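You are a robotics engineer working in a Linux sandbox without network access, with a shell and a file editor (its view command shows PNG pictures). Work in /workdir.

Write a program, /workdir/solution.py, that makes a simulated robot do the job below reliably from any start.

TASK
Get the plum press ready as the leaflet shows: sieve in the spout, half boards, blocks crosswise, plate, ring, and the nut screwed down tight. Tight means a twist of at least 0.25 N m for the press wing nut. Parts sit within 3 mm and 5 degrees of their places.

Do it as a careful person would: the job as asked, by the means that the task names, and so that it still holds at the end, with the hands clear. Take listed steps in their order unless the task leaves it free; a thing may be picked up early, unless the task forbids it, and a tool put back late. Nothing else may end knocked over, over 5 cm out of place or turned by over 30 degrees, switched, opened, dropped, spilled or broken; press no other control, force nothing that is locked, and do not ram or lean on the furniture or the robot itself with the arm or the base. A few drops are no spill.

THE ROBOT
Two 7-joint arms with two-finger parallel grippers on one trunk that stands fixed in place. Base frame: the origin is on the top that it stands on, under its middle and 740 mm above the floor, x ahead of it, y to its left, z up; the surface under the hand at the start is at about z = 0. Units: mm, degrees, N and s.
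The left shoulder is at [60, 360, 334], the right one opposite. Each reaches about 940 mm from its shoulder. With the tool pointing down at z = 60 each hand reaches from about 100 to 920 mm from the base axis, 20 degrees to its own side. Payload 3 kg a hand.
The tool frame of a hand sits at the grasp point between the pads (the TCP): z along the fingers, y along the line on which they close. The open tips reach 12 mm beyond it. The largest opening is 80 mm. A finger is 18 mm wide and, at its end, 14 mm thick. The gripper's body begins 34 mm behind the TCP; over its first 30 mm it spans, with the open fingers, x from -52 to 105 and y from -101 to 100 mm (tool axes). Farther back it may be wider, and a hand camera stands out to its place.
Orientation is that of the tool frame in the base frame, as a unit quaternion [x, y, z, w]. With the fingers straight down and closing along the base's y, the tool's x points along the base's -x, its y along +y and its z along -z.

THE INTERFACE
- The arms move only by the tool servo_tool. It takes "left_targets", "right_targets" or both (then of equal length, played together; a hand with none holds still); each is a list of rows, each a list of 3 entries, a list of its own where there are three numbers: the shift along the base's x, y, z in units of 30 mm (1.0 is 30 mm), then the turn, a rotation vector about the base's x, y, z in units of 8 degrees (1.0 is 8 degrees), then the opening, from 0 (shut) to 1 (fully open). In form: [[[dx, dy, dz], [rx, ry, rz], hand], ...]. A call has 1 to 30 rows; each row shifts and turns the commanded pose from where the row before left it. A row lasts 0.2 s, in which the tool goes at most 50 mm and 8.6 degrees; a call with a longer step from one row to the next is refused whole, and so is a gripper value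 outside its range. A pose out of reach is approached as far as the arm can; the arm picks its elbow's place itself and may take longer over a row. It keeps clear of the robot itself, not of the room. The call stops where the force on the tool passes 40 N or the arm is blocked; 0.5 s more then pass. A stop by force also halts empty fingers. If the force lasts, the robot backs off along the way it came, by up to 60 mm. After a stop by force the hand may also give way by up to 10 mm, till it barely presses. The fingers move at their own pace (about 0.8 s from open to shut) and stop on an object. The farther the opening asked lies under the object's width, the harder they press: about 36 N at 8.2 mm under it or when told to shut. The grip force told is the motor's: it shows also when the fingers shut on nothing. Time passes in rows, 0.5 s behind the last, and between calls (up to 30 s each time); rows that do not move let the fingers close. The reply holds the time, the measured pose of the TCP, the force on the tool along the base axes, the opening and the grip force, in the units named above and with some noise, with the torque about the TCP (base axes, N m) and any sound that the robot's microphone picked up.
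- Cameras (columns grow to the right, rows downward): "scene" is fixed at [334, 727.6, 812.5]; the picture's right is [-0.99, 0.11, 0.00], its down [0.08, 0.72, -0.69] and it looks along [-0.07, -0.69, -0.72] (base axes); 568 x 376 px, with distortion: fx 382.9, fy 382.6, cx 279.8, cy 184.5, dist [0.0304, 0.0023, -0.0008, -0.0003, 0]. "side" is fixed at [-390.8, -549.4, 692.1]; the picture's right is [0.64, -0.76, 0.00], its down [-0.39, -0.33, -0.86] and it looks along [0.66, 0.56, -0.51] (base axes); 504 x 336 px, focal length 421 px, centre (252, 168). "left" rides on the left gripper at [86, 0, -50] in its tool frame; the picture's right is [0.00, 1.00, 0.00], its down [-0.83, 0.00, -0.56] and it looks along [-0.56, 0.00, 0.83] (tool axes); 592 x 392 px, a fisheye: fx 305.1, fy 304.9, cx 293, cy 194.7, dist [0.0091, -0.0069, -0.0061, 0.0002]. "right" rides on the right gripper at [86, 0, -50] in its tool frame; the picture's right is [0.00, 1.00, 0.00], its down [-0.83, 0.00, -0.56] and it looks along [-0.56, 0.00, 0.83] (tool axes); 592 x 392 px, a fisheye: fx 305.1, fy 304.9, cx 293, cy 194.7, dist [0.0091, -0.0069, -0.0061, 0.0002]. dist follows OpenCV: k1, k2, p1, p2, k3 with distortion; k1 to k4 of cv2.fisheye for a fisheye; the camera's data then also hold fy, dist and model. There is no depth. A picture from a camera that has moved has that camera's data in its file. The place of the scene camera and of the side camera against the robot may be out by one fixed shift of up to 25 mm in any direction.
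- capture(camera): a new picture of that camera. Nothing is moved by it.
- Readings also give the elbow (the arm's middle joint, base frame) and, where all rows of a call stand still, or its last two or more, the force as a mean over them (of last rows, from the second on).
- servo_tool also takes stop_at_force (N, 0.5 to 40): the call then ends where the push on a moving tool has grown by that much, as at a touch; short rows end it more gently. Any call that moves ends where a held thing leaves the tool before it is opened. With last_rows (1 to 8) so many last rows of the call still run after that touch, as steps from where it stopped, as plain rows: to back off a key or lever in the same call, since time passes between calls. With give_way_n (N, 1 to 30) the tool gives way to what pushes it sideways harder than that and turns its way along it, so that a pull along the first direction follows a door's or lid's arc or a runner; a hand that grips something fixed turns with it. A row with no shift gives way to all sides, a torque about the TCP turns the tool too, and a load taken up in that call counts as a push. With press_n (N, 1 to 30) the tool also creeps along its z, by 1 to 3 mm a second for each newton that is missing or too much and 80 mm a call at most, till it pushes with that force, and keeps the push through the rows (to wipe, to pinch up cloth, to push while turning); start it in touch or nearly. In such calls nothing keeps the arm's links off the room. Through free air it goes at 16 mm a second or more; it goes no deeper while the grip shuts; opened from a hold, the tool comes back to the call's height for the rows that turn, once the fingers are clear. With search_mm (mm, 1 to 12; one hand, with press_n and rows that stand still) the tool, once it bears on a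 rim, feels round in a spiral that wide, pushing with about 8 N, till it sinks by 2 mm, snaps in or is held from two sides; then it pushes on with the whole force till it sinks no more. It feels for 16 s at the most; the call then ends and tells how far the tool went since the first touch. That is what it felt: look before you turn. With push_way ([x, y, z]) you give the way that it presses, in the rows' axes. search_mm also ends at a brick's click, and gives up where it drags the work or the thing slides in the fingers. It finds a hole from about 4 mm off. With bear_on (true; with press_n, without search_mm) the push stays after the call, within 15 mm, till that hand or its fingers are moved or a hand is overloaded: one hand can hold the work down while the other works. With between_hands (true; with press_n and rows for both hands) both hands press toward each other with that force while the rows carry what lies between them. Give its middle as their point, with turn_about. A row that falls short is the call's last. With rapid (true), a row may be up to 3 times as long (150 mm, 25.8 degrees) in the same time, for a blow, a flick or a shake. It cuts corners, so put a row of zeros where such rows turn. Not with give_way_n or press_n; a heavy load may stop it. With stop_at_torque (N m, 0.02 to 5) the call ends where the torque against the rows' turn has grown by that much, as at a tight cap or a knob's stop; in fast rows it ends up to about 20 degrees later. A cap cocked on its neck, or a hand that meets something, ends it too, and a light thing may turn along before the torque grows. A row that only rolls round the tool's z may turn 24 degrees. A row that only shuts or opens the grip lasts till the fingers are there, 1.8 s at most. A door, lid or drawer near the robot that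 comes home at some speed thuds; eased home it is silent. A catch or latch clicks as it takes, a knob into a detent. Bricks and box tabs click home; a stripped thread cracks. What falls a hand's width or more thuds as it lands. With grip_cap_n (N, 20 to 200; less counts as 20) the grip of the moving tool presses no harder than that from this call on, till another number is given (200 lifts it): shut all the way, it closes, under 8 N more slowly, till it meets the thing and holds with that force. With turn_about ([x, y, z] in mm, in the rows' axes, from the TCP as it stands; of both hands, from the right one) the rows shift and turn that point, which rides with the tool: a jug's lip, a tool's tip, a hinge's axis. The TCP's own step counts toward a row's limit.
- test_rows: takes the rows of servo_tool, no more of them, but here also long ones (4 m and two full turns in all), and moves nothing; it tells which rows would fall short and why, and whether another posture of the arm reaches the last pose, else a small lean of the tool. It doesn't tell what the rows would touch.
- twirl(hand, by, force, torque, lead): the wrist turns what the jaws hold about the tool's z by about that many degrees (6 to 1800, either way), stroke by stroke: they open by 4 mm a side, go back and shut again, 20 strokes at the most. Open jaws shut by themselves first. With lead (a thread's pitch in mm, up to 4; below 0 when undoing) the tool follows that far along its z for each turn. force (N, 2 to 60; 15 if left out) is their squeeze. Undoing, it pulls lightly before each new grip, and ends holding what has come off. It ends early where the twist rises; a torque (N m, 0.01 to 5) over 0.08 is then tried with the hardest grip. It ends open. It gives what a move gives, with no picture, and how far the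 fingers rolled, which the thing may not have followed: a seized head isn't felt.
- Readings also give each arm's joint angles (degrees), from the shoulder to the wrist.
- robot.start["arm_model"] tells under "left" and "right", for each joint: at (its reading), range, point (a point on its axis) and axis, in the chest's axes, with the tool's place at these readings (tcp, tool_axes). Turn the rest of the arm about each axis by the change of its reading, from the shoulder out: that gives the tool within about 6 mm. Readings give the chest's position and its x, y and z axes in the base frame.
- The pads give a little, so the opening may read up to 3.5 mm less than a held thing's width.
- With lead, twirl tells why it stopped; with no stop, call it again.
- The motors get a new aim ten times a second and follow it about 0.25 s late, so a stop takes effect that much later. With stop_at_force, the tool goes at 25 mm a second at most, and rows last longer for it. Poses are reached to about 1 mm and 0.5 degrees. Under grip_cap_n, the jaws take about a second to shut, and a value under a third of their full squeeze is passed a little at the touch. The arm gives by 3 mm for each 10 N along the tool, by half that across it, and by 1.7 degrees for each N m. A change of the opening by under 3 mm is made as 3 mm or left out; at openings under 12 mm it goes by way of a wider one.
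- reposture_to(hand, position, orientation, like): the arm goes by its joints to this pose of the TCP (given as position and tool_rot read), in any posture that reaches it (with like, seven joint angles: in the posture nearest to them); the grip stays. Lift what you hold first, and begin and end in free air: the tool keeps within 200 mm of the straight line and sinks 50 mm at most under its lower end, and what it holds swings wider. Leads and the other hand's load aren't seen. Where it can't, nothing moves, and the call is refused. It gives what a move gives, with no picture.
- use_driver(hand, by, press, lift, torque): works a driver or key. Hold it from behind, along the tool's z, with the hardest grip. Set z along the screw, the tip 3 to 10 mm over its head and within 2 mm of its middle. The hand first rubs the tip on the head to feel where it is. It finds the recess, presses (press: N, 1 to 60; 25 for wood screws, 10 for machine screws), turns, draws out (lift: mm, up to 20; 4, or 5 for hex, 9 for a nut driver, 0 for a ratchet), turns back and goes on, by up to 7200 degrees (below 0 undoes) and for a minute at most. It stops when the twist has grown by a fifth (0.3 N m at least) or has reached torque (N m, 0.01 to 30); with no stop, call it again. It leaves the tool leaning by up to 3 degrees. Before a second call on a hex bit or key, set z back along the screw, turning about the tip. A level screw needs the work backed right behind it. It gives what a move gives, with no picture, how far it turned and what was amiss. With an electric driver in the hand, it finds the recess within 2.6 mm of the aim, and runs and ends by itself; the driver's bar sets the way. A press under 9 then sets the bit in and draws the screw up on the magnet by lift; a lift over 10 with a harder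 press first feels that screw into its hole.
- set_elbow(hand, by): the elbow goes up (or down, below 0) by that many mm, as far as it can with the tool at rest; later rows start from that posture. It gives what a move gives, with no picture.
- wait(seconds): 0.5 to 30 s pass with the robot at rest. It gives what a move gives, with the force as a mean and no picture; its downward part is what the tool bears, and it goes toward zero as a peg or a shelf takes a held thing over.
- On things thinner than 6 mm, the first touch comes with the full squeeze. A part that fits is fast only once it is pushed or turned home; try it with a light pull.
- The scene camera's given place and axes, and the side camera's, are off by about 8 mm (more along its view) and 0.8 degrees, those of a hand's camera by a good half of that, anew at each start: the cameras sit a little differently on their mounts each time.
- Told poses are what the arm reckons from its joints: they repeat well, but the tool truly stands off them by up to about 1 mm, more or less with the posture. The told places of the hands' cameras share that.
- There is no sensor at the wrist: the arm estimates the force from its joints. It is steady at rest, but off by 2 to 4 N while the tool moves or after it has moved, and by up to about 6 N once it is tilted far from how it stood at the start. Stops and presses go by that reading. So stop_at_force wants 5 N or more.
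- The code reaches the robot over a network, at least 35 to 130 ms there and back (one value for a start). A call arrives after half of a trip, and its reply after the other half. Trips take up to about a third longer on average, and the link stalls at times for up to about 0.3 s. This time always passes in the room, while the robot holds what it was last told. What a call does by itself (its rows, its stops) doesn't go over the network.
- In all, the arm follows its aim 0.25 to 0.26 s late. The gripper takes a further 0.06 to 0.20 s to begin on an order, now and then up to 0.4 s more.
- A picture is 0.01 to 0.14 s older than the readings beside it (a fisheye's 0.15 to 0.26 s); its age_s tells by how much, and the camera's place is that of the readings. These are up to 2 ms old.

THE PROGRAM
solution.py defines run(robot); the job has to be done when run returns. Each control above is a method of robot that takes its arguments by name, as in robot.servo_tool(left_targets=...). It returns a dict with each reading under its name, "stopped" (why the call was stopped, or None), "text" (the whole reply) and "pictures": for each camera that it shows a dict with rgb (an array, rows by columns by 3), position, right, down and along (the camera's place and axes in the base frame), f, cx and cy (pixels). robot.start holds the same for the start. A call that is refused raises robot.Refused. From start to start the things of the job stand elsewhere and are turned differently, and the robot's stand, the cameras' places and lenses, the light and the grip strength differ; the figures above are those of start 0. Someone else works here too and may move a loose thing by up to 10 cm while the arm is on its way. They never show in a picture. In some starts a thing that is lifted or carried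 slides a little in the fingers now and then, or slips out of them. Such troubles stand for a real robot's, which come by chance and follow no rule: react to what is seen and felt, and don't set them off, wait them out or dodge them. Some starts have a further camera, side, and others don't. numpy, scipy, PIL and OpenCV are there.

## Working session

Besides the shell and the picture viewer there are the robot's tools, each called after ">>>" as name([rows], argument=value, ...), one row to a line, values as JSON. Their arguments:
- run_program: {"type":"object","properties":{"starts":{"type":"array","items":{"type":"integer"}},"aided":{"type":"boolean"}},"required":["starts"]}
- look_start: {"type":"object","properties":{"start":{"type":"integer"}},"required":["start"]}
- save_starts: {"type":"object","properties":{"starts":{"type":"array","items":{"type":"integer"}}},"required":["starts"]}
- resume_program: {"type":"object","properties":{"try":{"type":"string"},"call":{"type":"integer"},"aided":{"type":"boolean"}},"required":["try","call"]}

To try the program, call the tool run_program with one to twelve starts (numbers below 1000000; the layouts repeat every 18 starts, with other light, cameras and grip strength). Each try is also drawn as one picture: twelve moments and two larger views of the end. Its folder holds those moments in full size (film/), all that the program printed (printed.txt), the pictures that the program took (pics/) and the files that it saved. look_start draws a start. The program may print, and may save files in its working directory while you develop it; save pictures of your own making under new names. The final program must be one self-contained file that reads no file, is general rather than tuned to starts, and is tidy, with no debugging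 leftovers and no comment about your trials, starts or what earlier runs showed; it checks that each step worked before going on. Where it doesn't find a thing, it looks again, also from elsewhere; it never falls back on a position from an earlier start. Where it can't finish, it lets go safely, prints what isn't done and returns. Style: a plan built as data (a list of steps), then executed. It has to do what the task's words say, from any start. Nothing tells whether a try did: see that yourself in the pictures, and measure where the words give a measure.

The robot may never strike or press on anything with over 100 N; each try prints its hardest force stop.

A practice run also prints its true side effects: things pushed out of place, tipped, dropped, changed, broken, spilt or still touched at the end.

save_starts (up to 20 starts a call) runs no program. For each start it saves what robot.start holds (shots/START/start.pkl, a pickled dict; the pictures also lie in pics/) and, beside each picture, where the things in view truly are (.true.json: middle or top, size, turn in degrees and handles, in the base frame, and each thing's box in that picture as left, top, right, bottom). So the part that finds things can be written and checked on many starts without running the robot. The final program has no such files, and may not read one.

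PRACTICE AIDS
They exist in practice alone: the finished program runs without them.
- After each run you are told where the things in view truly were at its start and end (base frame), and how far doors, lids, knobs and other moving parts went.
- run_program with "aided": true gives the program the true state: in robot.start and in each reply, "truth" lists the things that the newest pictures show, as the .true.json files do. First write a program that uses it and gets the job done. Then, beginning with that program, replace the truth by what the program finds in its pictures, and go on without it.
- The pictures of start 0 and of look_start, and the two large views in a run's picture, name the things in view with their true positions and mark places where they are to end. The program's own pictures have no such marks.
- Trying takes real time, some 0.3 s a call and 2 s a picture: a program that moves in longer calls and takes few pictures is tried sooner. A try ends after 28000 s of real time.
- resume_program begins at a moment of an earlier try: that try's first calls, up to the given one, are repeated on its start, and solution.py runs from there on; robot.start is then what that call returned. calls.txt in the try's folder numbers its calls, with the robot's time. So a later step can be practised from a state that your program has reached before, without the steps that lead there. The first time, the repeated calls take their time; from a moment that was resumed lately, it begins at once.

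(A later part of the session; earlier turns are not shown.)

```bash
cd /workdir && cat src/c_vision.py
```

```text
# ---------------------------------------------------------------- vision

CELL = 2.5  # size of a cell of the top views in which things are searched for
AREA = np.array([-100.0, -800.0]), np.array([850.0, 800.0])


def ramp(value, low, high):
    return np.clip((value - low) / (high - low), 0, 1)


class View:
    """A fisheye picture from a hand.  `mount` is that hand's camera error, shared by its views."""

    def __init__(self, picture, mount, opening):
        axes = np.array([picture["right"], picture["down"], picture["along"]]).T
        self.told = pose(picture["position"])
        self.told[:3, :3] = Rotation.from_matrix(axes).as_matrix()
        self.mount = mount
        self.gripper = Body(gripper(round(opening)), self.told @ inv(CAMERA))
        self.focal = np.array([picture["f"], picture["fy"]])
        self.centre = np.array([picture["cx"], picture["cy"]])
        self.lens = np.r_[picture["dist"][::-1], 1]
        self.size = np.array(picture["rgb"].shape[1::-1])
        self.rgb = picture["rgb"].astype(np.float32) + 4
        middle = self.rgb[20:260, 60:-60].reshape(-1, 3)
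        pale = np.ptp(middle, axis=1) / middle.max(1)
        self.rgb /= np.median(middle[pale <= np.quantile(pale, 0.5)], 0)
        mix = np.array([[0.3, 0.35, 0.15], [0.7, 0, -0.7], [0.4, -0.8, 0.4]], np.float32)
        self.contrast = 110 * self.rgb @ mix.T
        self.colours = self.sort_colours()

    def sort_colours(self):
        rgb = cv2.GaussianBlur(self.rgb, (0, 0), 0.8)
        light = rgb.mean(2)
        r, g, b = np.moveaxis(rgb / (3 * light[..., None]), 2, 0)
        around = cv2.medianBlur(np.clip(100 * light, 1, 255).astype(np.uint8), 91) / 100
        red, warm, green = ramp(r - g, 0.13, 0.21), ramp(r - b, 0.04, 0.12), ramp(g - r, 0.025, 0.065)
        return {"red": red, "warm": warm * (1 - red), "green": green,
                "dark": ramp(light / around, 0.82, 0.62) * (1 - warm) * (1 - green),
                "white": ramp(light, 1.1, 1.4) * (1 - ramp(r - b, 0.1, 0.16))}

    @property
    def eye(self):
        return (self.told @ self.mount)[:3, 3]

    def project(self, points, nudge=np.eye(4)):
        p = put(inv(self.told @ self.mount @ nudge), points)
        radius = norm(p[..., :2]) + 1e-9
        angle = np.minimum(np.arctan2(radius, p[..., 2]), 1.3)
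        return p[..., :2] * (angle * np.polyval(self.lens, angle ** 2) / radius)[..., None] * self.focal + self.centre

    def inside(self, pixels):
        return ((pixels > 5) & (pixels < self.size - 6)).all(-1) & (norm(pixels - self.centre) < 305)

    def shows(self, points, hiders=()):
        clear = self.inside(self.project(points))
        for body in (self.gripper, *hiders):
            clear[clear] = ~body.hides(points[clear], self.eye)
        return clear

    def overlooks(self, point):
        return unit(self.eye - point)[2] > 0.72

    def sample(self, image, points):
        return cv2.remap(image.astype(np.float32), self.project(points).astype(np.float32), None, cv2.INTER_LINEAR)

    def top_view(self, colour, z, hiders):
        """+1 where the level z shows the colour, -1 where it shows another, 0 where it is unseen."""
        def level(cell):
            x, y = np.meshgrid(*[np.arange(a, b, cell) for a, b in zip(*AREA)], indexing="ij")
            return np.stack([x, y, np.full_like(x, z)], -1)

        coarse, fine = level(4 * CELL), level(CELL)
        seen = self.shows(coarse.reshape(-1, 3) + [1.5 * CELL, 1.5 * CELL, 0], hiders).reshape(coarse.shape[:2])
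        return (2 * self.sample(self.colours[colour], fine) - 1) * np.kron(seen, np.ones((4, 4), np.float32))

    def find_edges(self, body, sweep, reach, hiders):
        """Looks across each visible edge of the body for a strong edge in the picture: all together
        may lie `sweep` pixels off, each one `reach` more.  Gives the edge points, the pixels found,
        the edges' normals, how far each find strays from the others, and its strength."""
        shape = body.shape
        index = shape.visible(put(inv(body.pose), self.eye))
        outside = shape.points[index] + 0.3 * (shape.face_a[index] + shape.face_b[index])
        index = index[self.shows(put(body.pose, outside), hiders)]
        if len(index) < 10:
            return None
        points, rows = shape.points[index], np.arange(len(index))
        pixels = self.project(put(body.pose, points))
        along = unit(self.project(put(body.pose, points + 0.3 * shape.ways[index])) - pixels)
        across = along[:, ::-1] * [1, -1]

        steps = np.arange(-sweep - reach - 1.5, sweep + reach + 1.51, 0.5)
        line = pixels[:, None] + steps[:, None] * across[:, None]
        profile = np.mean([cv2.remap(self.contrast, (line + k * along[:, None]).astype(np.float32), None,
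                                     cv2.INTER_CUBIC, borderMode=cv2.BORDER_REPLICATE) for k in (-1, 0, 1)], 0)
        slope = norm(profile[:, 4:] + profile[:, 3:-1] - profile[:, 1:-3] - profile[:, :-4]) / 2
        steps = steps[2:-2]

        shifts = np.array(list(product(np.arange(-sweep, sweep + 1), repeat=2)))
        offsets = shifts[norm(shifts) <= sweep] @ across.T
        votes = np.sqrt(slope)[rows, np.round(2 * (offsets - steps[0])).astype(int)].sum(1)
        common = offsets[votes.argmax()]

        stray = steps[1:-1] - common[:, None]
        peak = (slope[:, 1:-1] >= slope[:, :-2]) & (slope[:, 1:-1] > slope[:, 2:]) & (np.abs(stray) <= reach)
        best = (peak * slope[:, 1:-1] / (1 + (stray / (0.6 * reach)) ** 2)).argmax(1)
        a, b, c = (slope[rows, best + k] for k in range(3))
        offset = steps[best + 1] + 0.25 * np.clip((a - c) / (a - 2 * b + c - 1e-6), -1, 1)
        return points, pixels + offset[:, None] * across, across, offset - common, b * peak.any(1)


def settle(views, body, slack, sweep, hiders=(), about=None, calibrate=False):
    """Moves the body till its edges lie on those in the pictures, and tells which share of them do.
    `slack` is the doubt in its six freedoms, taken in the frame `about`.  With `calibrate`
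    the mount of the views' camera is fitted too."""
    about = pose(body.middle) if about is None else about
    held = inv(about) @ body.pose
    doubt = np.r_[slack, np.multiply([5, 5, 5, 0.5, 0.5, 0.5], calibrate)] / 2
    free = np.flatnonzero(doubt)
    moved, probes = np.zeros(12), np.eye(12)[free] * 0.01
    for sweep, reach in ((sweep, 5), (sweep // 2, 4), (sweep // 3, 4), (0, 3), (0, 3), (0, 2), (0, 2)):
        matrix, vector = np.diag(doubt[free] ** -2), moved[free] / doubt[free] ** 2
        matched = []
        for view in views:
            edges = view.find_edges(body, sweep, reach, hiders)
            if edges is None:
                continue
            points, found, across, stray, strength = edges

            def misses(change):
                where = about @ twist((moved + change)[:6]) @ held
                return dot(view.project(put(where, points), twist(change[6:])) - found, across)

            miss = misses(np.zeros(12))
            slopes = np.array([(misses(probe) - miss) / 0.01 for probe in probes])
            weight = ramp(strength, 4, 19) / (1 + (stray / (0.3 * reach)) ** 2)
            matrix, vector = matrix + (slopes * weight) @ slopes.T, vector + slopes @ (weight * miss)
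            matched += list((strength > 7) & (np.abs(miss) < 1))
        step = np.zeros(12)
        step[free] = -np.linalg.solve(matrix, vector)
        moved += step
        body.pose = about @ twist(moved[:6]) @ held
        views[0].mount[:] = views[0].mount @ twist(step[6:])
    return sum(matched) / max(len(matched), 30)


def best_of(views, body, guesses, slack, sweep, hiders=(), about=None, enough=1.0):
    """Settles the body from one guessed pose after another, and leaves it at the best."""
    best = (-1, body.pose)
    for guess in guesses:
        body.pose = guess
        best = max(best, (settle(views, body, slack, sweep, hiders, about), body.pose), key=lambda found: found[0])
        if best[0] > enough:
            break
    fit, body.pose = best
    return fit


def exposure(view, body, hiders):
    """The share of the body's near edges that the picture can show."""
    shape = body.shape
    outside = (shape.points + 0.3 * (shape.face_a + shape.face_b))[shape.visible(put(inv(body.pose), view.eye))]
    return view.shows(put(body.pose, outside), hiders).mean()


def screened(view, body, hiders):
    """Whether these other things hide too much of the body for the picture to tell where it is."""
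    return exposure(view, body, hiders) < 0.55 * exposure(view, body, ())


def grid(half):
    axis = np.arange(-half, half + 0.1, CELL)
    return np.meshgrid(axis, axis, indexing="ij")


def stencil(inside, outside=None):
    """Weights that add up to 1 over a top view with the colour inside and without it outside."""
    if outside is None:
        gap = CELL * cv2.distanceTransform((~inside).astype(np.uint8), cv2.DIST_L2, 5)
        outside = (gap > 4) & (gap < 12)
    return (0.5 * inside / inside.sum() - 0.5 * outside / outside.sum()).astype(np.float32)


def matches(layers, yaws, least, spacing):
    """The poses at which the stencils of the (top view, stencil) layers fit best, best first."""
    best, best_yaw = -1.0, 0.0
    for yaw in yaws:
        score = 0
        for top_view, weights in layers:
            middle = (len(weights) - 1) / 2
            turned = cv2.warpAffine(weights, cv2.getRotationMatrix2D((middle, middle), yaw, 1), weights.shape)
            score += cv2.filter2D(top_view, -1, turned, borderType=cv2.BORDER_CONSTANT) / len(layers)
        best, best_yaw = np.maximum(best, score), np.where(score > best, yaw, best_yaw)
    peaks = (best > least) & (best >= cv2.dilate(best, np.ones((int(spacing / CELL) | 1,) * 2)))
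    cells = sorted(map(tuple, np.argwhere(peaks)), key=lambda cell: -best[cell])
    return [pose((*(AREA[0] + CELL * np.array(cell)), 0), best_yaw[cell]) for cell in cells]


def pooled(views, colour, z, hiders):
    layers = [view.top_view(colour, z, hiders) for view in views]
    return (np.sum(layers, 0) / np.maximum(np.count_nonzero(layers, axis=0), 1)).astype(np.float32)


def find_press(views, hiders):
    """Matches the ring of staves and the green tray with its spout."""
    x, y = grid(160)
    staves = np.abs(np.hypot(x, y) - 64) < 7
    tray = (np.abs(np.hypot(x, y) - 89) < 7) | (np.hypot(x - SPOUT, y) < 24)
    layers = [(pooled(views, "warm", RIM, hiders), stencil(staves)),
              (pooled(views, "green", SPOUT_TOP, hiders), stencil(tray))]
    found = matches(layers, range(0, 360, 6), 0.17, 100)
    return Body(PRESS, found[0]) if found else None


def find_leaflet(views, hiders):
    """Matches the foot and the two ends of the leaflet's white, sloping face."""
    x, y = grid(250)
    foot = stencil((np.abs(x - 12) < 10) & (np.abs(y) < 210), (np.abs(x + 12) < 10) & (np.abs(y) < 210))
    layers = [(pooled(views, "white", 5, hiders), foot)] * 3
    for z in (30, 70, 120):
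        level = np.abs(x - z / 2 - 5) < 10
        ends = stencil(level & (np.abs(np.abs(y) - 198) < 12), level & (np.abs(np.abs(y) - 224) < 12))
        layers.append((pooled(views, "white", z, hiders), ends))
    found = [Body(LEAFLET, place) for place in matches(layers, range(-60, 61, 3), 0.2, 40)[:6]]
    fits = [settle(views, body, [10, 10, 0, 0, 0, 4], 9, hiders) for body in found]
    return found[np.argmax(fits)] if found and max(fits) > 0.5 else None


@lru_cache(maxsize=None)
def footprint(shape):
    x, y = grid(85)
    below = np.c_[x.ravel(), y.ravel(), np.full(x.size, -1)] + shape.middle * [1, 1, 0]
    return stencil(shape.hides(below, 1e4 * UP).reshape(x.shape))


def find_parts(view, kind, hiders):
    """What stands upright on the table, not too far aside of the camera, and is like this kind
    of part; each with its fit."""
    shape = kind.shape
    top_view = view.top_view(kind.colour, 1.3 * shape.middle[2], hiders)
    places = matches([(top_view, footprint(shape))], range(0, kind.period or 1, 10), 0.4, 20)
    parts = [Part(shape, place @ pose(-shape.middle * [1, 1, 0]), kind) for place in places if view.overlooks(place[:3, 3])]
    return {part: settle([view], part, [8, 8, 0, 0, 0, 15 * (kind.period > 0)], 6, hiders) for part in parts[:kind.count + 4]}


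# A part that has fallen may lie anyhow.  It is found among the edges that nothing known accounts for.

def edge_cloud(views):
    """The edges in the first of five downward views, as points in space.  The other views lie
    to its four sides; each edge is put at the depth at which they agree with it best."""
    focal, size, eye = 300, 480, views[0].eye
    axis = (np.arange(size) - (size - 1) / 2) / focal
    rays = np.stack([*np.meshgrid(axis, axis), -np.ones((size, size))], -1)

    def blur(image, radius):
        return cv2.GaussianBlur(image, (0, 0), radius)

    def detail(view, image):
        seen = view.shows(view.eye + 300 * rays[::4, ::4].reshape(-1, 3)).reshape(size // 4, -1)
        seen = cv2.erode(np.kron(seen, np.ones((4, 4), np.float32)), np.ones((11, 11)))
        return (image - blur(image, 2.5)) * seen[..., None]

    images = [view.sample(view.contrast, view.eye + 300 * rays) for view in views]
    slopes = [(8 * cv2.Sobel(blur(images[0], 0.9), -1, *order)).astype(np.int16) for order in ((1, 0), (0, 1))]
    edges = cv2.Canny(*slopes, 100, 160, L2gradient=True) > 0
    first, *others = map(detail, views, images)

    def agreement(view, image, depth):
        offset = eye - view.eye
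        scale = depth / (depth - offset[2])
        warp = np.c_[scale * np.eye(2), (size - 1) / 2 * (1 - scale) + focal * scale * offset[:2] / depth]
        image = cv2.warpAffine(image, warp, (size, size), flags=cv2.INTER_LINEAR | cv2.WARP_INVERSE_MAP)
        both, own = (blur(x @ np.ones(3, np.float32), 1.8)[edges] for x in (first * image, first ** 2 + image ** 2))
        return 2 * both / (own + 1)

    nearness = np.linspace(1 / (eye[2] + 12), 1 / max(eye[2] - 310, 110), 150)
    votes = []
    for depth in 1 / nearness:
        each = np.array([agreement(view, image, depth) for view, image in zip(views[1:], others)])
        votes.append(0.7 * np.maximum(each[:2], each[2:]).mean(0) + 0.3 * each.mean(0))
    votes, levels = np.array(votes), np.arange(len(nearness))
    best = votes[1:-1].argmax(0) + 1
    a, b, c = (votes[best + k, np.arange(len(best))] for k in (-1, 0, 1))
    rival = np.where(np.abs(levels[:, None] - best) > 5, votes, -1).max(0)
    depths = 1 / np.interp(best + np.clip(0.5 * (a - c) / (a - 2 * b + c - 1e-6), -1, 1), levels, nearness)
    return (eye + depths[:, None] * rays[edges])[(b > 0.55) & (b > rival + 0.05)]


def drawn_to(points, eye, shape, poses, reach):
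    """Moves many poses of a shape so that its edges come nearer to the points within reach of them.
    Also tells what share of the points that is."""
    back = inv(poses)
    local = put(back, points)
    edge = shape.nearest_edge(local)
    off, to_eye = local - shape.points[edge], put(back, eye[None]) - local
    facing = np.maximum(dot(shape.face_a[edge], to_eye), dot(shape.face_b[edge], to_eye)) > 0
    weight = facing / (1 + np.maximum(dot(off, off) - 1, 0) / reach ** 2) ** 2
    matrix, vector = np.diag([0.5] * 3 + [0.14] * 3), 0
    for normal in (shape.face_a[edge], np.cross(shape.ways[edge], shape.face_a[edge])):
        slopes = np.concatenate([normal, np.radians(np.cross(local - shape.middle, normal))], -1)
        weighted = np.swapaxes(slopes * weight[..., None], 1, 2)
        matrix, vector = matrix + weighted @ slopes, vector + weighted @ dot(normal, off)[..., None]
    steps = twist(np.linalg.solve(matrix, vector)[..., 0])
    return poses @ pose(shape.middle) @ steps @ pose(-shape.middle), weight.mean(1)


def guess_poses(points, eye, shape, dice, count=600):
    """Poses in which the shape accounts for many of the points, best first."""
    size, left, guesses = norm(shape.high - shape.low) / 2, points, []
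    while len(left) > 25 and len(guesses) < 60:
        near = norm(left - dice.choice(left, 60)[:, None]) < 0.7 * size
        heap = near[near.sum(1).argmax()]
        middle, left = left[heap].mean(0), left[~heap]
        local = points[norm(points - middle) < 1.3 * size + 10]
        tilt, roll = dice.normal(90 * np.array([dice.choice([0, 0, 0, 1, -1], count), dice.choice(4, count)]), 15)
        poses = pose(dice.normal(middle - 8 * UP, [size / 4, size / 4, 3], (count, 3)), dice.uniform(0, 360, count), tilt, roll)
        poses = poses @ pose(-shape.middle)
        for reach, keep in ((16, count), (12, count), (8, count), (6, 200), (5, 100), (4, 100), (3, 50), (3, 25), (2, 12), (2, 8)):
            poses, share = drawn_to(dice.choice(local, 50 + 4000 // len(poses)), eye, shape, poses, reach)
            best = np.argsort(-share)[:keep]
            poses = poses[best]
        guesses += zip(share[best] * len(local), poses)
    return [guess for _, guess in sorted(guesses, key=lambda guess: -guess[0])]


def laid_flat(part):
    """The part with the face that is nearest to the table lying on it."""
    axis = part.pose[:3, np.abs(part.pose[2, :3]).argmax()]
    turn = twist(np.r_[0, 0, 0, Rotation.align_vectors([UP], [axis * np.sign(axis[2])])[0].as_rotvec(degrees=True)])
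    frame = pose(part.middle) @ turn @ pose(-part.middle) @ part.pose
    return part.at(shifted(frame, z=-put(frame, part.shape.skin)[:, 2].min()))


def find_stray(views, cloud, kind, bodies, dice):
    """The part of this kind, however it lies, that best accounts for the cloud, with its score."""
    coloured = views[0].sample(cv2.dilate(views[0].colours[kind.colour], np.ones((5, 5))), cloud[None])[0] > 0.5
    gaps = [body.distance(cloud) - 7 * (body.shape is LEAFLET) for body in bodies]
    points = cloud[coloured & (np.min([*gaps, cloud[:, 2]], 0) > 3)]

    def unsupported(part):
        """How far it hovers over other things, or is sunk in them."""
        skin = put(part.pose, part.shape.skin[::3])
        gaps = np.min([skin[:, 2], *[body.distance(skin) for body in bodies]], 0)
        return max(gaps.min(), -np.quantile(gaps, 0.03), 0)

    tried, scores = [], {}
    for guess in guess_poses(points, views[0].eye, kind.shape, dice):
        part = Part(kind.shape, guess, kind)
        if len(tried) == 12 or unsupported(part) > 9 or any(tree.query(part.points)[0].max() < 4 for tree in tried):
            continue
        tried.append(KDTree(part.points))
        flat = laid_flat(part)
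        for option in [part] + [flat] * int(norm(flat.points - part.points).max() < 14):
            fit = settle(views, option, option.doubt(3, 6, option is part), 3, bodies)
            if fit > 0.9 * kind.sharp and unsupported(option) < 5:
                accounted = (KDTree(option.points).query(points)[0] < 3).sum()
                scores[option] = accounted * (fit + 0.04 * option.flat) ** 3 / (1 + (unsupported(option) / 6) ** 2)
    best = max(scores, key=scores.get, default=None)
    if best and kind.shape is RING and best.pose[2, 2] < 0:
        best.pose = best.rolled(180)
    return best, scores.get(best, 0)
```

```bash
cd /workdir && cat src/d_motion.py src/e_holds.py
```

```text
# ---------------------------------------------------------------- the arms

ROW_MM, ROW_DEGREES, FULL_OPENING = 30.0, 8.0, 80.0
BASE_SPACE, SHOULDER_SPACE = 103.0, 145.0  # how near a hand may come to an arm's upright axis and to its shoulder
ELBOW_ASIDE = 120.0  # how far an elbow may stand beside its arm's upright plane


class Setback(Exception):
    """Something did not go as planned, and has to be looked at again."""


class NoWay(Setback):
    """A move was not begun, as no clear way was found for it."""


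class Hopeless(Setback):
    """Another attempt would not help."""


def clearance(balls, bodies):
    """For each set of balls (x, y, z, radius), the least gap to the bodies."""
    flat = balls.reshape(-1, 4)
    gaps = np.full(len(flat), FAR)
    for body in bodies:
        size = norm(body.shape.high - body.shape.low) / 2
        near = np.flatnonzero(norm(flat[:, :3] - body.middle) - flat[:, 3] < size + FAR)
        gaps[near] = np.minimum(gaps[near], body.distance(flat[near, :3], flat[near, 3]))
    return gaps.reshape(balls.shape[:2]).min(1)


def carried(poses, balls):
    points = put(poses, balls[..., :3])
    return np.concatenate([points, np.broadcast_to(balls[..., 3:], (*points.shape[:2], 1))], 2)


def above(tool, height):
    """The tool, or a stack of them, drawn back upward in the plane of its fingers."""
    jaws = tool[..., :3, 1]
    return pose(height * unit(UP - jaws * jaws[..., 2:])) @ tool


def behind(tool, distance):
    return tool @ pose((0, 0, -distance))


class Linkage:
    """The kinematics of one arm, for many postures at once."""

    def __init__(self, start, name):
        model = start["arm_model"][name]
        chest = pose(start["chest position"])
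        chest[:3, :3] = np.transpose(start["chest axes"])
        self.at = np.array(model["at"])
        self.low, self.high = np.transpose(model["range"])
        self.points = put(chest, np.array(model["point"]))
        self.axes = unit(np.array(model["axis"]) @ chest[:3, :3].T)
        self.tcp = put(chest, np.array(model["tcp"]))
        self.tool_axes = chest[:3, :3] @ np.transpose(model["tool_axes"])

    def forward(self, joints):
        turn, shift = np.tile(np.eye(3), (len(joints), 1, 1)), 0
        points, axes = [], []
        for point, axis, angle in zip(self.points, self.axes, np.radians(joints - self.at).T):
            points.append(turn @ point + shift)
            axes.append(turn @ axis)
            turn = turn @ Rotation.from_rotvec(angle[:, None] * axis).as_matrix()
            shift = points[-1] - turn @ point
        return turn @ self.tcp + shift, turn @ self.tool_axes, np.stack(points, 1), np.stack(axes, 1)

    def solve(self, poses, joints):
        """Joint angles near the given ones for each pose, and by how much they miss it."""
        for _ in range(25):
            tcp, turn, points, axes = self.forward(joints)
            miss = np.c_[(poses[:, :3, 3] - tcp) / 300,
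                         Rotation.from_matrix(poses[:, :3, :3] @ turn.transpose(0, 2, 1)).as_rotvec()]
            slopes = np.concatenate([np.cross(axes, tcp[:, None] - points) / 300, axes], 2)
            for _ in range(2):
                damped = slopes.transpose(0, 2, 1) @ slopes + 1e-3 * np.eye(6)
                step = (slopes @ np.linalg.solve(damped, miss[..., None]))[..., 0]
                slopes = slopes * ~(((joints <= self.low) & (step < 0)) | ((joints >= self.high) & (step > 0)))[..., None]
            step /= np.maximum(1, np.abs(step).max(1, keepdims=True) / 0.35)
            joints = np.clip(joints + np.degrees(step), self.low, self.high)
        return joints, 300 * norm(miss)

    def balls(self, joints):
        """The wrist and the forearm as balls."""
        _, _, points, axes = self.forward(joints)
        wrist, elbow, pitch = points[:, 4], points[:, 3], axes[:, 5]
        centres = [wrist + share * (elbow - wrist) for share in (0, 0.2, 0.4, 0.7)]
        centres += [wrist + 70 * pitch, wrist - 70 * pitch]
        return np.concatenate([np.stack(centres, 1), np.full((len(joints), len(centres), 1), 66.0)], 2)


class Arm:
    """One arm with its hand and camera.  Both arms share the `readings`, and the `doubts`:
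    the spots that have to be looked at again."""

    def __init__(self, robot, name, readings, doubts):
        self.robot, self.name, self.readings, self.doubts = robot, name, readings, doubts
        self.side = 1 if name == "left" else -1
        self.other = None
        self.linkage = Linkage(robot.start, name)
        self.shoulder = self.linkage.points[0]
        self.mount = np.eye(4)
        self.asked = FULL_OPENING
        self.dice = np.random.default_rng(0)
        self.load = None  # the part held, with its pose in the tool frame
        self.load_width, self.tries = 0.0, 0
        self.aside = True  # whether it is out of the other arm's way
        self.held_up = []  # the goals on the way to which it was held up

    def reading(self, name):
        return np.array(self.readings[f"{self.name}_{name}"])

    @property
    def pose(self):
        frame = pose(self.reading("position"))
        frame[:3, :3] = Rotation.from_quat(self.reading("tool_rot")).as_matrix()
        return frame

    @property
    def width(self):
        return float(self.reading("width"))

    @property
    def held(self):
        """The load where it is now."""
        return self.load.at(self.pose @ self.load.pose)

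    @property
    def bodies(self):
        return [Body(hand(round(self.width)), self.pose)] + ([self.held] if self.load else [])

    def note(self, reply):
        """Takes in the robot's reply, and tells why the call was stopped, if it was."""
        self.readings.update(reply)
        for arm in (self, self.other):
            if arm.load and arm.width < max(arm.load_width - 6, arm.load_width / 2):
                part, arm.load = arm.held, None
                self.doubts.append(part.middle)
                raise Setback(f"the {part.kind.name} slipped out of the hand")
        return reply["stopped"]

    def look(self):
        self.note(self.robot.wait(seconds=0.5))
        return View(self.robot.capture(camera=self.name)["pictures"][self.name], self.mount, self.width)

    # Paths run straight in polar terms: radius, bearing and height from the shoulder, then the
    # hand's heading against that bearing, its tilt and its roll.

    def polar(self, frames):
        offset = frames[..., :3, 3] - self.shoulder
        yaw, tilt, roll = Rotation.from_matrix(frames[..., :3, :3] @ DOWN[:3, :3]).as_euler("ZYX", degrees=True).T
        heading = wrap(yaw - bearing(offset), -45 * self.side)
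        return np.stack([norm(offset[..., :2]), bearing(offset), frames[..., 2, 3], heading, tilt, roll], -1)

    def from_polar(self, terms):
        radius, azimuth, z, heading, tilt, roll = np.transpose(terms)
        outward = pose(self.shoulder * [1, 1, 0], azimuth) @ pose(np.c_[radius, 0 * z, z], heading, tilt, roll)
        return outward @ DOWN

    def path(self, corners, step=16.0):
        terms = [corners[0]]
        for a, b in zip(corners, corners[1:]):
            length = norm((b - a) * [1, np.radians(max(a[0], b[0])), 1, 2, 3, 3])
            terms += list(np.linspace(a, b, int(np.ceil(length / step)) + 1)[1:])
        return self.from_polar(terms)

    def judge(self, poses, opening, bodies, load=None):
        """For each pose of the hand, the gap to the bodies and how awkward it is (inf: out of reach)."""
        poses = np.asarray(poses)
        terms = self.polar(poses)
        seeds = np.tile([0.0, 15, 0, 125, 0, 50, 0], (len(poses), 1))
        seeds[:, [0, 2, 6]] = self.side * terms[:, [1, 1, 3]] * [-0.5, -0.45, 0.9]
        joints, miss = self.linkage.solve(poses, seeds)
        balls = carried(poses, hand_balls(opening))
        gap = np.minimum(clearance(balls, bodies), clearance(self.linkage.balls(joints), bodies))
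        if load:
            gap = np.minimum(gap, clearance(carried(poses @ load.pose, load.shape.outline), bodies))
        offsets = balls[..., :3] - self.shoulder * np.array([[1, 1, 1], [1, -1, 1]])[:, None, None]
        own = (np.minimum(norm(offsets[..., :2]) - BASE_SPACE, norm(offsets) - SHOULDER_SPACE) - balls[..., 3]).min((0, 2))
        low = (balls[..., 2] - balls[..., 3] - 3 * (HAND_BALLS[:, 2] < -10)).min(1)
        spare = np.minimum(joints - self.linkage.low, self.linkage.high - joints).min(1)
        strain = (2 * ramp(spare, 15, 0) + 3 * ramp(joints[:, 5], 30, 0) + 2 * ramp(own, 20, 0)
                  + (terms[:, 3] / 120) ** 2 + 3 * ramp(np.abs(terms[:, 3]), 100, 140) + (terms[:, 0] / 600) ** 2)
        return gap, np.where((miss < 1) & (own > 0) & (low > 0.5) & (spare > 0.5), strain, np.inf)

    def rows(self, poses):
        rows = []
        for a, b in zip(poses, poses[1:]):
            shift, turn = between(a, b)
            rows.append([list(shift / ROW_MM), list(turn / ROW_DEGREES), self.asked / FULL_OPENING])
        return rows

    def reaches(self, poses, last):
        """Asks the robot whether the hand can go from where it is through these poses."""
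        chosen = np.unique(np.linspace(0, len(poses) - 1, 29).round().astype(int))
        rows = self.rows([self.pose, *poses[chosen], last])
        return "fall short" not in self.robot.test_rows(**{f"{self.name}_targets": rows})["text"]

    def play(self, rows, **options):
        for first in range(0, len(rows), 30):
            stopped = self.note(self.robot.servo_tool(**{f"{self.name}_targets": rows[first:first + 30]}, **options))
            if stopped:
                return stopped
        return None

    def slide(self, goal, step=10.0, **options):
        """A short, straight move.  Tells why it was stopped, if it was."""
        shift, turn = between(self.pose, goal)
        count = int(max(norm(shift) / step, 3 * norm(turn) / step)) + 1
        row = [list(shift / count / ROW_MM), list(turn / count / ROW_DEGREES), self.asked / FULL_OPENING]
        return self.play([row] * count, **options)

    def feel_to(self, goal, step):
        """Moves toward the goal till something is met, and tells how far short it stays.
        After a stop it yields a little to the side; the stop counts once it repeats at the same place."""
        short, unloaded = np.inf, self.reading("wrist_force")
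        for _ in range(6):
            stopped = self.slide(goal, step, stop_at_force=7)
            before, short = short, norm(between(self.pose, goal)[0])
            if not stopped or short < 2.5 or short > before - 1.5:
                break
            goal = shifted(goal, *np.clip(0.12 * (self.reading("wrist_force") - unloaded)[:2], -0.8, 0.8))
        return short

    def screw(self, angle, step, **options):
        """Turns the hand clockwise about the upright."""
        count = round(abs(angle) / step)
        row = [[0, 0, 0], [0, 0, -angle / count / ROW_DEGREES], self.asked / FULL_OPENING]
        return self.play([row] * count, **options)

    def set_jaws(self, opening):
        if opening != self.asked:
            self.asked = min(float(opening), FULL_OPENING)
            self.play(self.rows([self.pose] * 3))

    def catch(self, part, hold, width):
        """Shuts the jaws on the part, and tells whether they hold it."""
        self.set_jaws(0)
        if max(width - 7, width / 2) < self.width < width + 2:
            self.load, self.load_width, self.tries = part.at(inv(hold)), self.width, 0
        return self.load is not None

    def routes(self, start, goal, opening, bodies):
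        """The clear ways from one pose to another, best first, each with its gaps.
        Plain arches are tried first, then arches that swerve at both ends."""
        a, b = self.polar(start), self.polar(goal)
        levels = sorted({max(a[2], b[2], level) for level in (0, 130, 230, 340, 400)})

        def arch(first, last, z):
            return [a, first, *[np.r_[end[:2], max(z, end[2]), end[3:]] for end in (first, last)], last, b]

        def swerve(end):
            change = self.dice.normal(size=6) * [45, 7, 30, 20, 8, 0] + [15, 0, 50, -0.15 * end[3], 0, 0]
            return end + change * self.dice.random()

        ways, roomy = [], False
        options = [[a, b]] + [arch(a, b, z) for z in levels]
        for _ in range(5):
            for corners in options:
                poses = self.path(corners)
                gap, strain = self.judge(poses, opening, bodies, self.load)
                least = np.min([np.where(norm((poses - poses[end])[:, :3, 3]) < 130, bound, FAR)
                                for end, bound in ((0, gap[0] - 1), (-1, max(gap[-1] - 1, 0)))], 0)
                if np.all(gap > np.minimum(least, 5)) and np.isfinite(strain[1:]).all():
                    ways.append(((1 + 0.3 * strain[1:] + 8 * ramp(gap[1:], 30, 0) ** 2).sum(), poses, gap))
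                    roomy |= np.all(gap > np.minimum(least, 15))
            if roomy:
                break
            options = [arch(swerve(a), swerve(b), self.dice.choice(levels)) for _ in range(12)]
        return [way[1:] for way in sorted(ways, key=lambda way: way[0])]

    def raise_elbow(self):
        """Brings back an elbow that has strayed aside: the ways are planned with it raised."""
        shoulder, *_, elbow, wrist = self.linkage.forward(self.reading("joint angles")[None])[2][0, :5]
        if abs(dot(elbow - shoulder, unit(np.cross(UP, wrist - shoulder)))) > ELBOW_ASIDE:
            self.note(self.robot.set_elbow(hand=self.name, by=300))

    def follow(self, poses):
        """Goes through the poses, one to a row.  Where it is held up, it backs off along them."""
        rows = self.rows(poses)
        for first in range(0, len(rows), 14):
            stopped = self.play(rows[first:first + 14])
            if stopped or apart(self.pose, poses[:first + 15][-1]) > 10:
                self.held_up.append(poses[-1])
                reached = np.argmin([apart(self.pose, tool) for tool in poses])
                for tool in poses[:reached][::-1][1:6:2]:
                    self.slide(tool)
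                self.raise_elbow()
                raise Setback(f"the {self.name} arm was held up: {stopped}")
            self.raise_elbow()

    def travel(self, goal, bodies, opening=None, then=None):
        """Goes to the goal by a clear way, the slower the nearer it passes to things, and has the
        jaws at `opening` there.  The pose `then` has to be in reach from the goal."""
        opening = self.asked if opening is None else opening
        narrow = min(self.asked, opening)
        failures = sum(apart(goal, earlier) < 50 for earlier in self.held_up)
        ways = self.routes(self.pose, goal, self.width if self.load else narrow, bodies) if failures < 2 else []
        for poses, gap in ways[:4]:
            if self.reaches(poses, goal if then is None else then):
                break
        else:
            raise NoWay(f"the {self.name} arm has no clear way")
        moves = [between(a, b) for a, b in zip(poses, poses[1:])]
        paces = np.clip(0.7 * np.minimum(gap[:-1], gap[1:]), 7, 40)
        times = np.cumsum([0] + [max(norm(shift) / pace, norm(turn) / min(8, pace / 3), 1e-6)
                                 for (shift, turn), pace in zip(moves, paces)])
        ticks = np.linspace(0, times[-1], int(times[-1]) + 2)
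        timed = np.transpose([np.interp(ticks, times, column) for column in self.polar(poses).T])
        self.aside = False
        self.set_jaws(narrow)
        self.follow(self.from_polar(timed))
        self.set_jaws(opening)


# ---------------------------------------------------------------- holds
# A hold is a pose of the tool in the frame of a part.  Holds come in sets: poses, widths and costs.

HOVER = 45.0  # height over a grasp from which the hand looks at it
ROOM_TO_TAKE, ROOM_TO_LEAVE = 13.0, 7.0  # how much wider than the part the jaws open
DETOUR = 14.0  # the cost of setting a part down to take it anew
STAND_OFF = 60.0  # how far apart the hands wait before and after a handover
ALLOWED_MM, ALLOWED_DEGREES = 3.0, 5.0  # how far a part may sit from its place


@dataclass
class Grasp:
    arm: Arm
    part: Part
    hold: np.ndarray
    width: float
    cost: float

    def tool(self, height=0.0):
        return above(self.part.pose @ self.hold, height)


def turns(kind):
    """The turns that leave a part looking the same."""
    return [pose(yaw=yaw) for yaw in range(0, 360, kind.period or 15)]


def fingers_at(spot, heading, tilt, roll=0):
    """The pose of a hand that has the lowest edge of its fingers at the spot;
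    with a roll, the lowest corner of its wide open fingers."""
    corner = np.stack(np.broadcast_arrays(-9 * np.sign(tilt), -(FULL_OPENING / 2 + 14) * np.sign(roll), 12), -1)
    return pose(spot, heading, tilt, roll) @ DOWN @ pose(-corner)


def as_set(shape, rows):
    """The set of those holds in which the camera sees the part well: not too near, nor from a block's end."""
    eyes = np.reshape([put(hold, CAMERA[:3, 3]) for hold, _, _ in rows], (-1, 3))
    end_on = (shape is BLOCK) & (norm((eyes - shape.middle)[:, 1:]) < 30)
    rows = list(compress(rows, (shape.distance(eyes) > 25) & ~end_on))
    holds, widths, costs = (np.array([row[column] for row in rows]) for column in range(3))
    return holds.reshape(-1, 4, 4), widths, costs


@lru_cache(maxsize=None)
def planned_holds(kind):
    """The holds in which a part is put in its place."""
    return as_set(kind.shape, [
        (spin @ pose(grip.spot, heading) @ fingers_at((along, 0, 0), 0, tilt), grip.width, abs(tilt) / 50 + (along / 25) ** 2)
        for grip in kind.grips
        for heading, along, tilt, spin in product(grip.headings, grip.alongs, grip.tilts, turns(kind))])


def leaves(part, tools, openings):
    """The least gap to the part and to the table as the open hand rises from each of these poses."""
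    stages = [carried(above(tools, height), hand_balls(openings)) for height in (0, 8, 16, 30)]
    return np.min([(stages[0][..., 2] - stages[0][..., 3]).min(1), *[clearance(balls, [part]) for balls in stages]], 0)


def sets_down(part, holds, widths):
    """Whether the part can be stood upright on the table in each of these holds."""
    return (holds[:, 2, 2] < -0.4) & (leaves(part.at(pose()), holds, widths + ROOM_TO_LEAVE) > -0.5)


def pinches(part, dice, count=60000):
    """Makeshift holds from above on a part that lies anyhow: the jaws close along one of its axes,
    or a little more level than that, and both pads bear on it well within their edges."""
    skin = put(part.pose, part.shape.skin)
    axes = np.array([sign * axis for spin in turns(part.kind) for axis in (part.pose @ spin)[:3, :3].T for sign in (1, -1)])
    jaws = dice.choice(axes[np.abs(axes[:, 2]) < 0.65], count)
    slope = np.degrees(np.arcsin(jaws[:, 2]))
    askew = np.sign(slope) * np.minimum(np.abs(slope), dice.choice([0, 7, 14], count))
    tools = pose(dice.choice(skin, count) + dice.normal(0, 4, (count, 3)), bearing(jaws) - 90, 0, slope - askew)

    def pinch(tool, skew):
        x, y, z = put(inv(tool), skin).T
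        inward = np.minimum(9 - np.abs(x), 9.5 - np.abs(z - 2.5))
        pad, core = y[inward > 0], y[inward > 3]
        if not core.size or not max(np.ptp(pad) - 0.7, 5) < np.ptp(core) < FULL_OPENING - ROOM_TO_TAKE:
            return None
        tool = tool @ pose((0, (pad.min() + pad.max()) / 2, 0))
        if put(tool, hand_balls(np.ptp(pad) + ROOM_TO_TAKE)[:, :3])[:, 2].min() < 1.5:
            return None
        borne = min(np.sum(pad < pad.min() + 1), np.sum(pad > pad.max() - 1))
        return inv(part.pose) @ tool, np.ptp(pad), 30 / (borne + 3) + abs(skew) / 7 + (np.hypot(x.mean(), z.mean()) / 25) ** 2

    rows = filter(None, map(pinch, tools @ pose(tilt=dice.uniform(-35, 55, count)) @ DOWN, askew))
    holds, widths, costs = as_set(part.shape, list(islice(rows, 400)))
    keep = leaves(part, part.pose @ holds, widths + ROOM_TO_TAKE) > 1.5
    return holds[keep], widths[keep], (costs + DETOUR * (2 - sets_down(part, holds, widths)))[keep]


def takeovers(load, width):
    """The planned holds in which a second hand can take the load from the first, best first."""
    holds, widths, costs = planned_holds(load.kind)
    giver = [Body(hand(round(width + room)), behind(inv(load.pose), back))
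             for room, back in ((0, 0), (ROOM_TO_LEAVE + 1, 0), (ROOM_TO_LEAVE + 1, 20))]
    gaps = np.min([clearance(carried(behind(holds, back), hand_balls(widths + room)), giver)
                   for room, back in ((0, 0), (ROOM_TO_TAKE, 0), (ROOM_TO_TAKE, 20), (ROOM_TO_TAKE, 45))], 0)
    costs = costs + 40 / np.maximum(gaps, 1)
    best = [i for i in np.argsort(costs) if gaps[i] > 4][:16]
    return holds[best], widths[best], costs[best]


def leads_on(grasp):
    """Whether the part can be set down upright or handed over after this grasp."""
    return (sets_down(grasp.part, grasp.hold[None], grasp.width)[0]
            or len(takeovers(grasp.part.at(inv(grasp.hold)), grasp.width)[0]) > 2)


def touches_on(part, dice):
    """Many poses in which a finger of the open hand bears on the top of the part, and how askew each is."""
    share, heading, tilt, roll = dice.uniform([-1, 0, -33, -42], [1, 360, 55, 42], (12000, 4)).T
    size, points = part.shape.high - part.shape.low, part.points
    spots = points.mean(0) + np.outer(share, part.pose[:3, size.argmax()] * (size.max() / 2 - 16))
    spots[:, 2] = [points[norm((points - spot)[:, :2]) < 19, 2].max(initial=0) for spot in spots]
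    return fingers_at(spots, heading, tilt, roll), np.abs(np.abs(roll) - 10) / 30 + 2 * np.abs(share)


def cost_of(arm, tools, openings, bodies, distances, least, away=above):
    """How cramped and awkward it is to come to each pose from these distances (inf: it can't be done)."""
    tools = np.reshape(tools, (-1, 4, 4))
    openings = np.broadcast_to(openings, len(tools))
    costs = np.where(tools[:, 2, 2] < (-0.4 if away is above else 0.5), 0, np.inf)
    for distance, first in product(distances, range(0, len(tools), 500)):
        live = first + np.flatnonzero(np.isfinite(costs[first:first + 500]))
        if len(live):
            gap, strain = arm.judge(away(tools[live], distance), openings[live], bodies)
            cramp = np.where(gap > least, 8 * (least + 0.3) / (np.maximum(gap, least) + 0.3), np.inf)
            costs[live] += (strain + cramp) / (1 + 2 * (distance > 0))
    return costs


def cheapest(costs, count):
    return [i for i in np.argsort(costs)[:count] if np.isfinite(costs[i])]


def gaps_on_way(part, shift, bodies):
    """The part's gaps to the bodies at even steps of a straight move."""
    poses = np.array([shifted(part.pose, *share * shift) for share in np.linspace(0, 1, 2 + int(norm(shift) / 10))])
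    return clearance(carried(poses, part.shape.outline), bodies)


def error_of(part, goal):
    """How far the part is from the goal, as a share of what is allowed."""
    off = inv(goal) @ part.pose
    lean = np.degrees(np.arccos(np.clip(off[2, 2], -1, 1)))
    period = part.kind.period
    spin = abs(wrap(bearing(off[:, 0]) * 360 / period) * period / 360) if period else 0
    distance = norm(put(off, part.shape.middle * (UP if period < 360 else 1)) - part.shape.middle)
    return max(distance / ALLOWED_MM, np.hypot(lean, spin) / ALLOWED_DEGREES)
```

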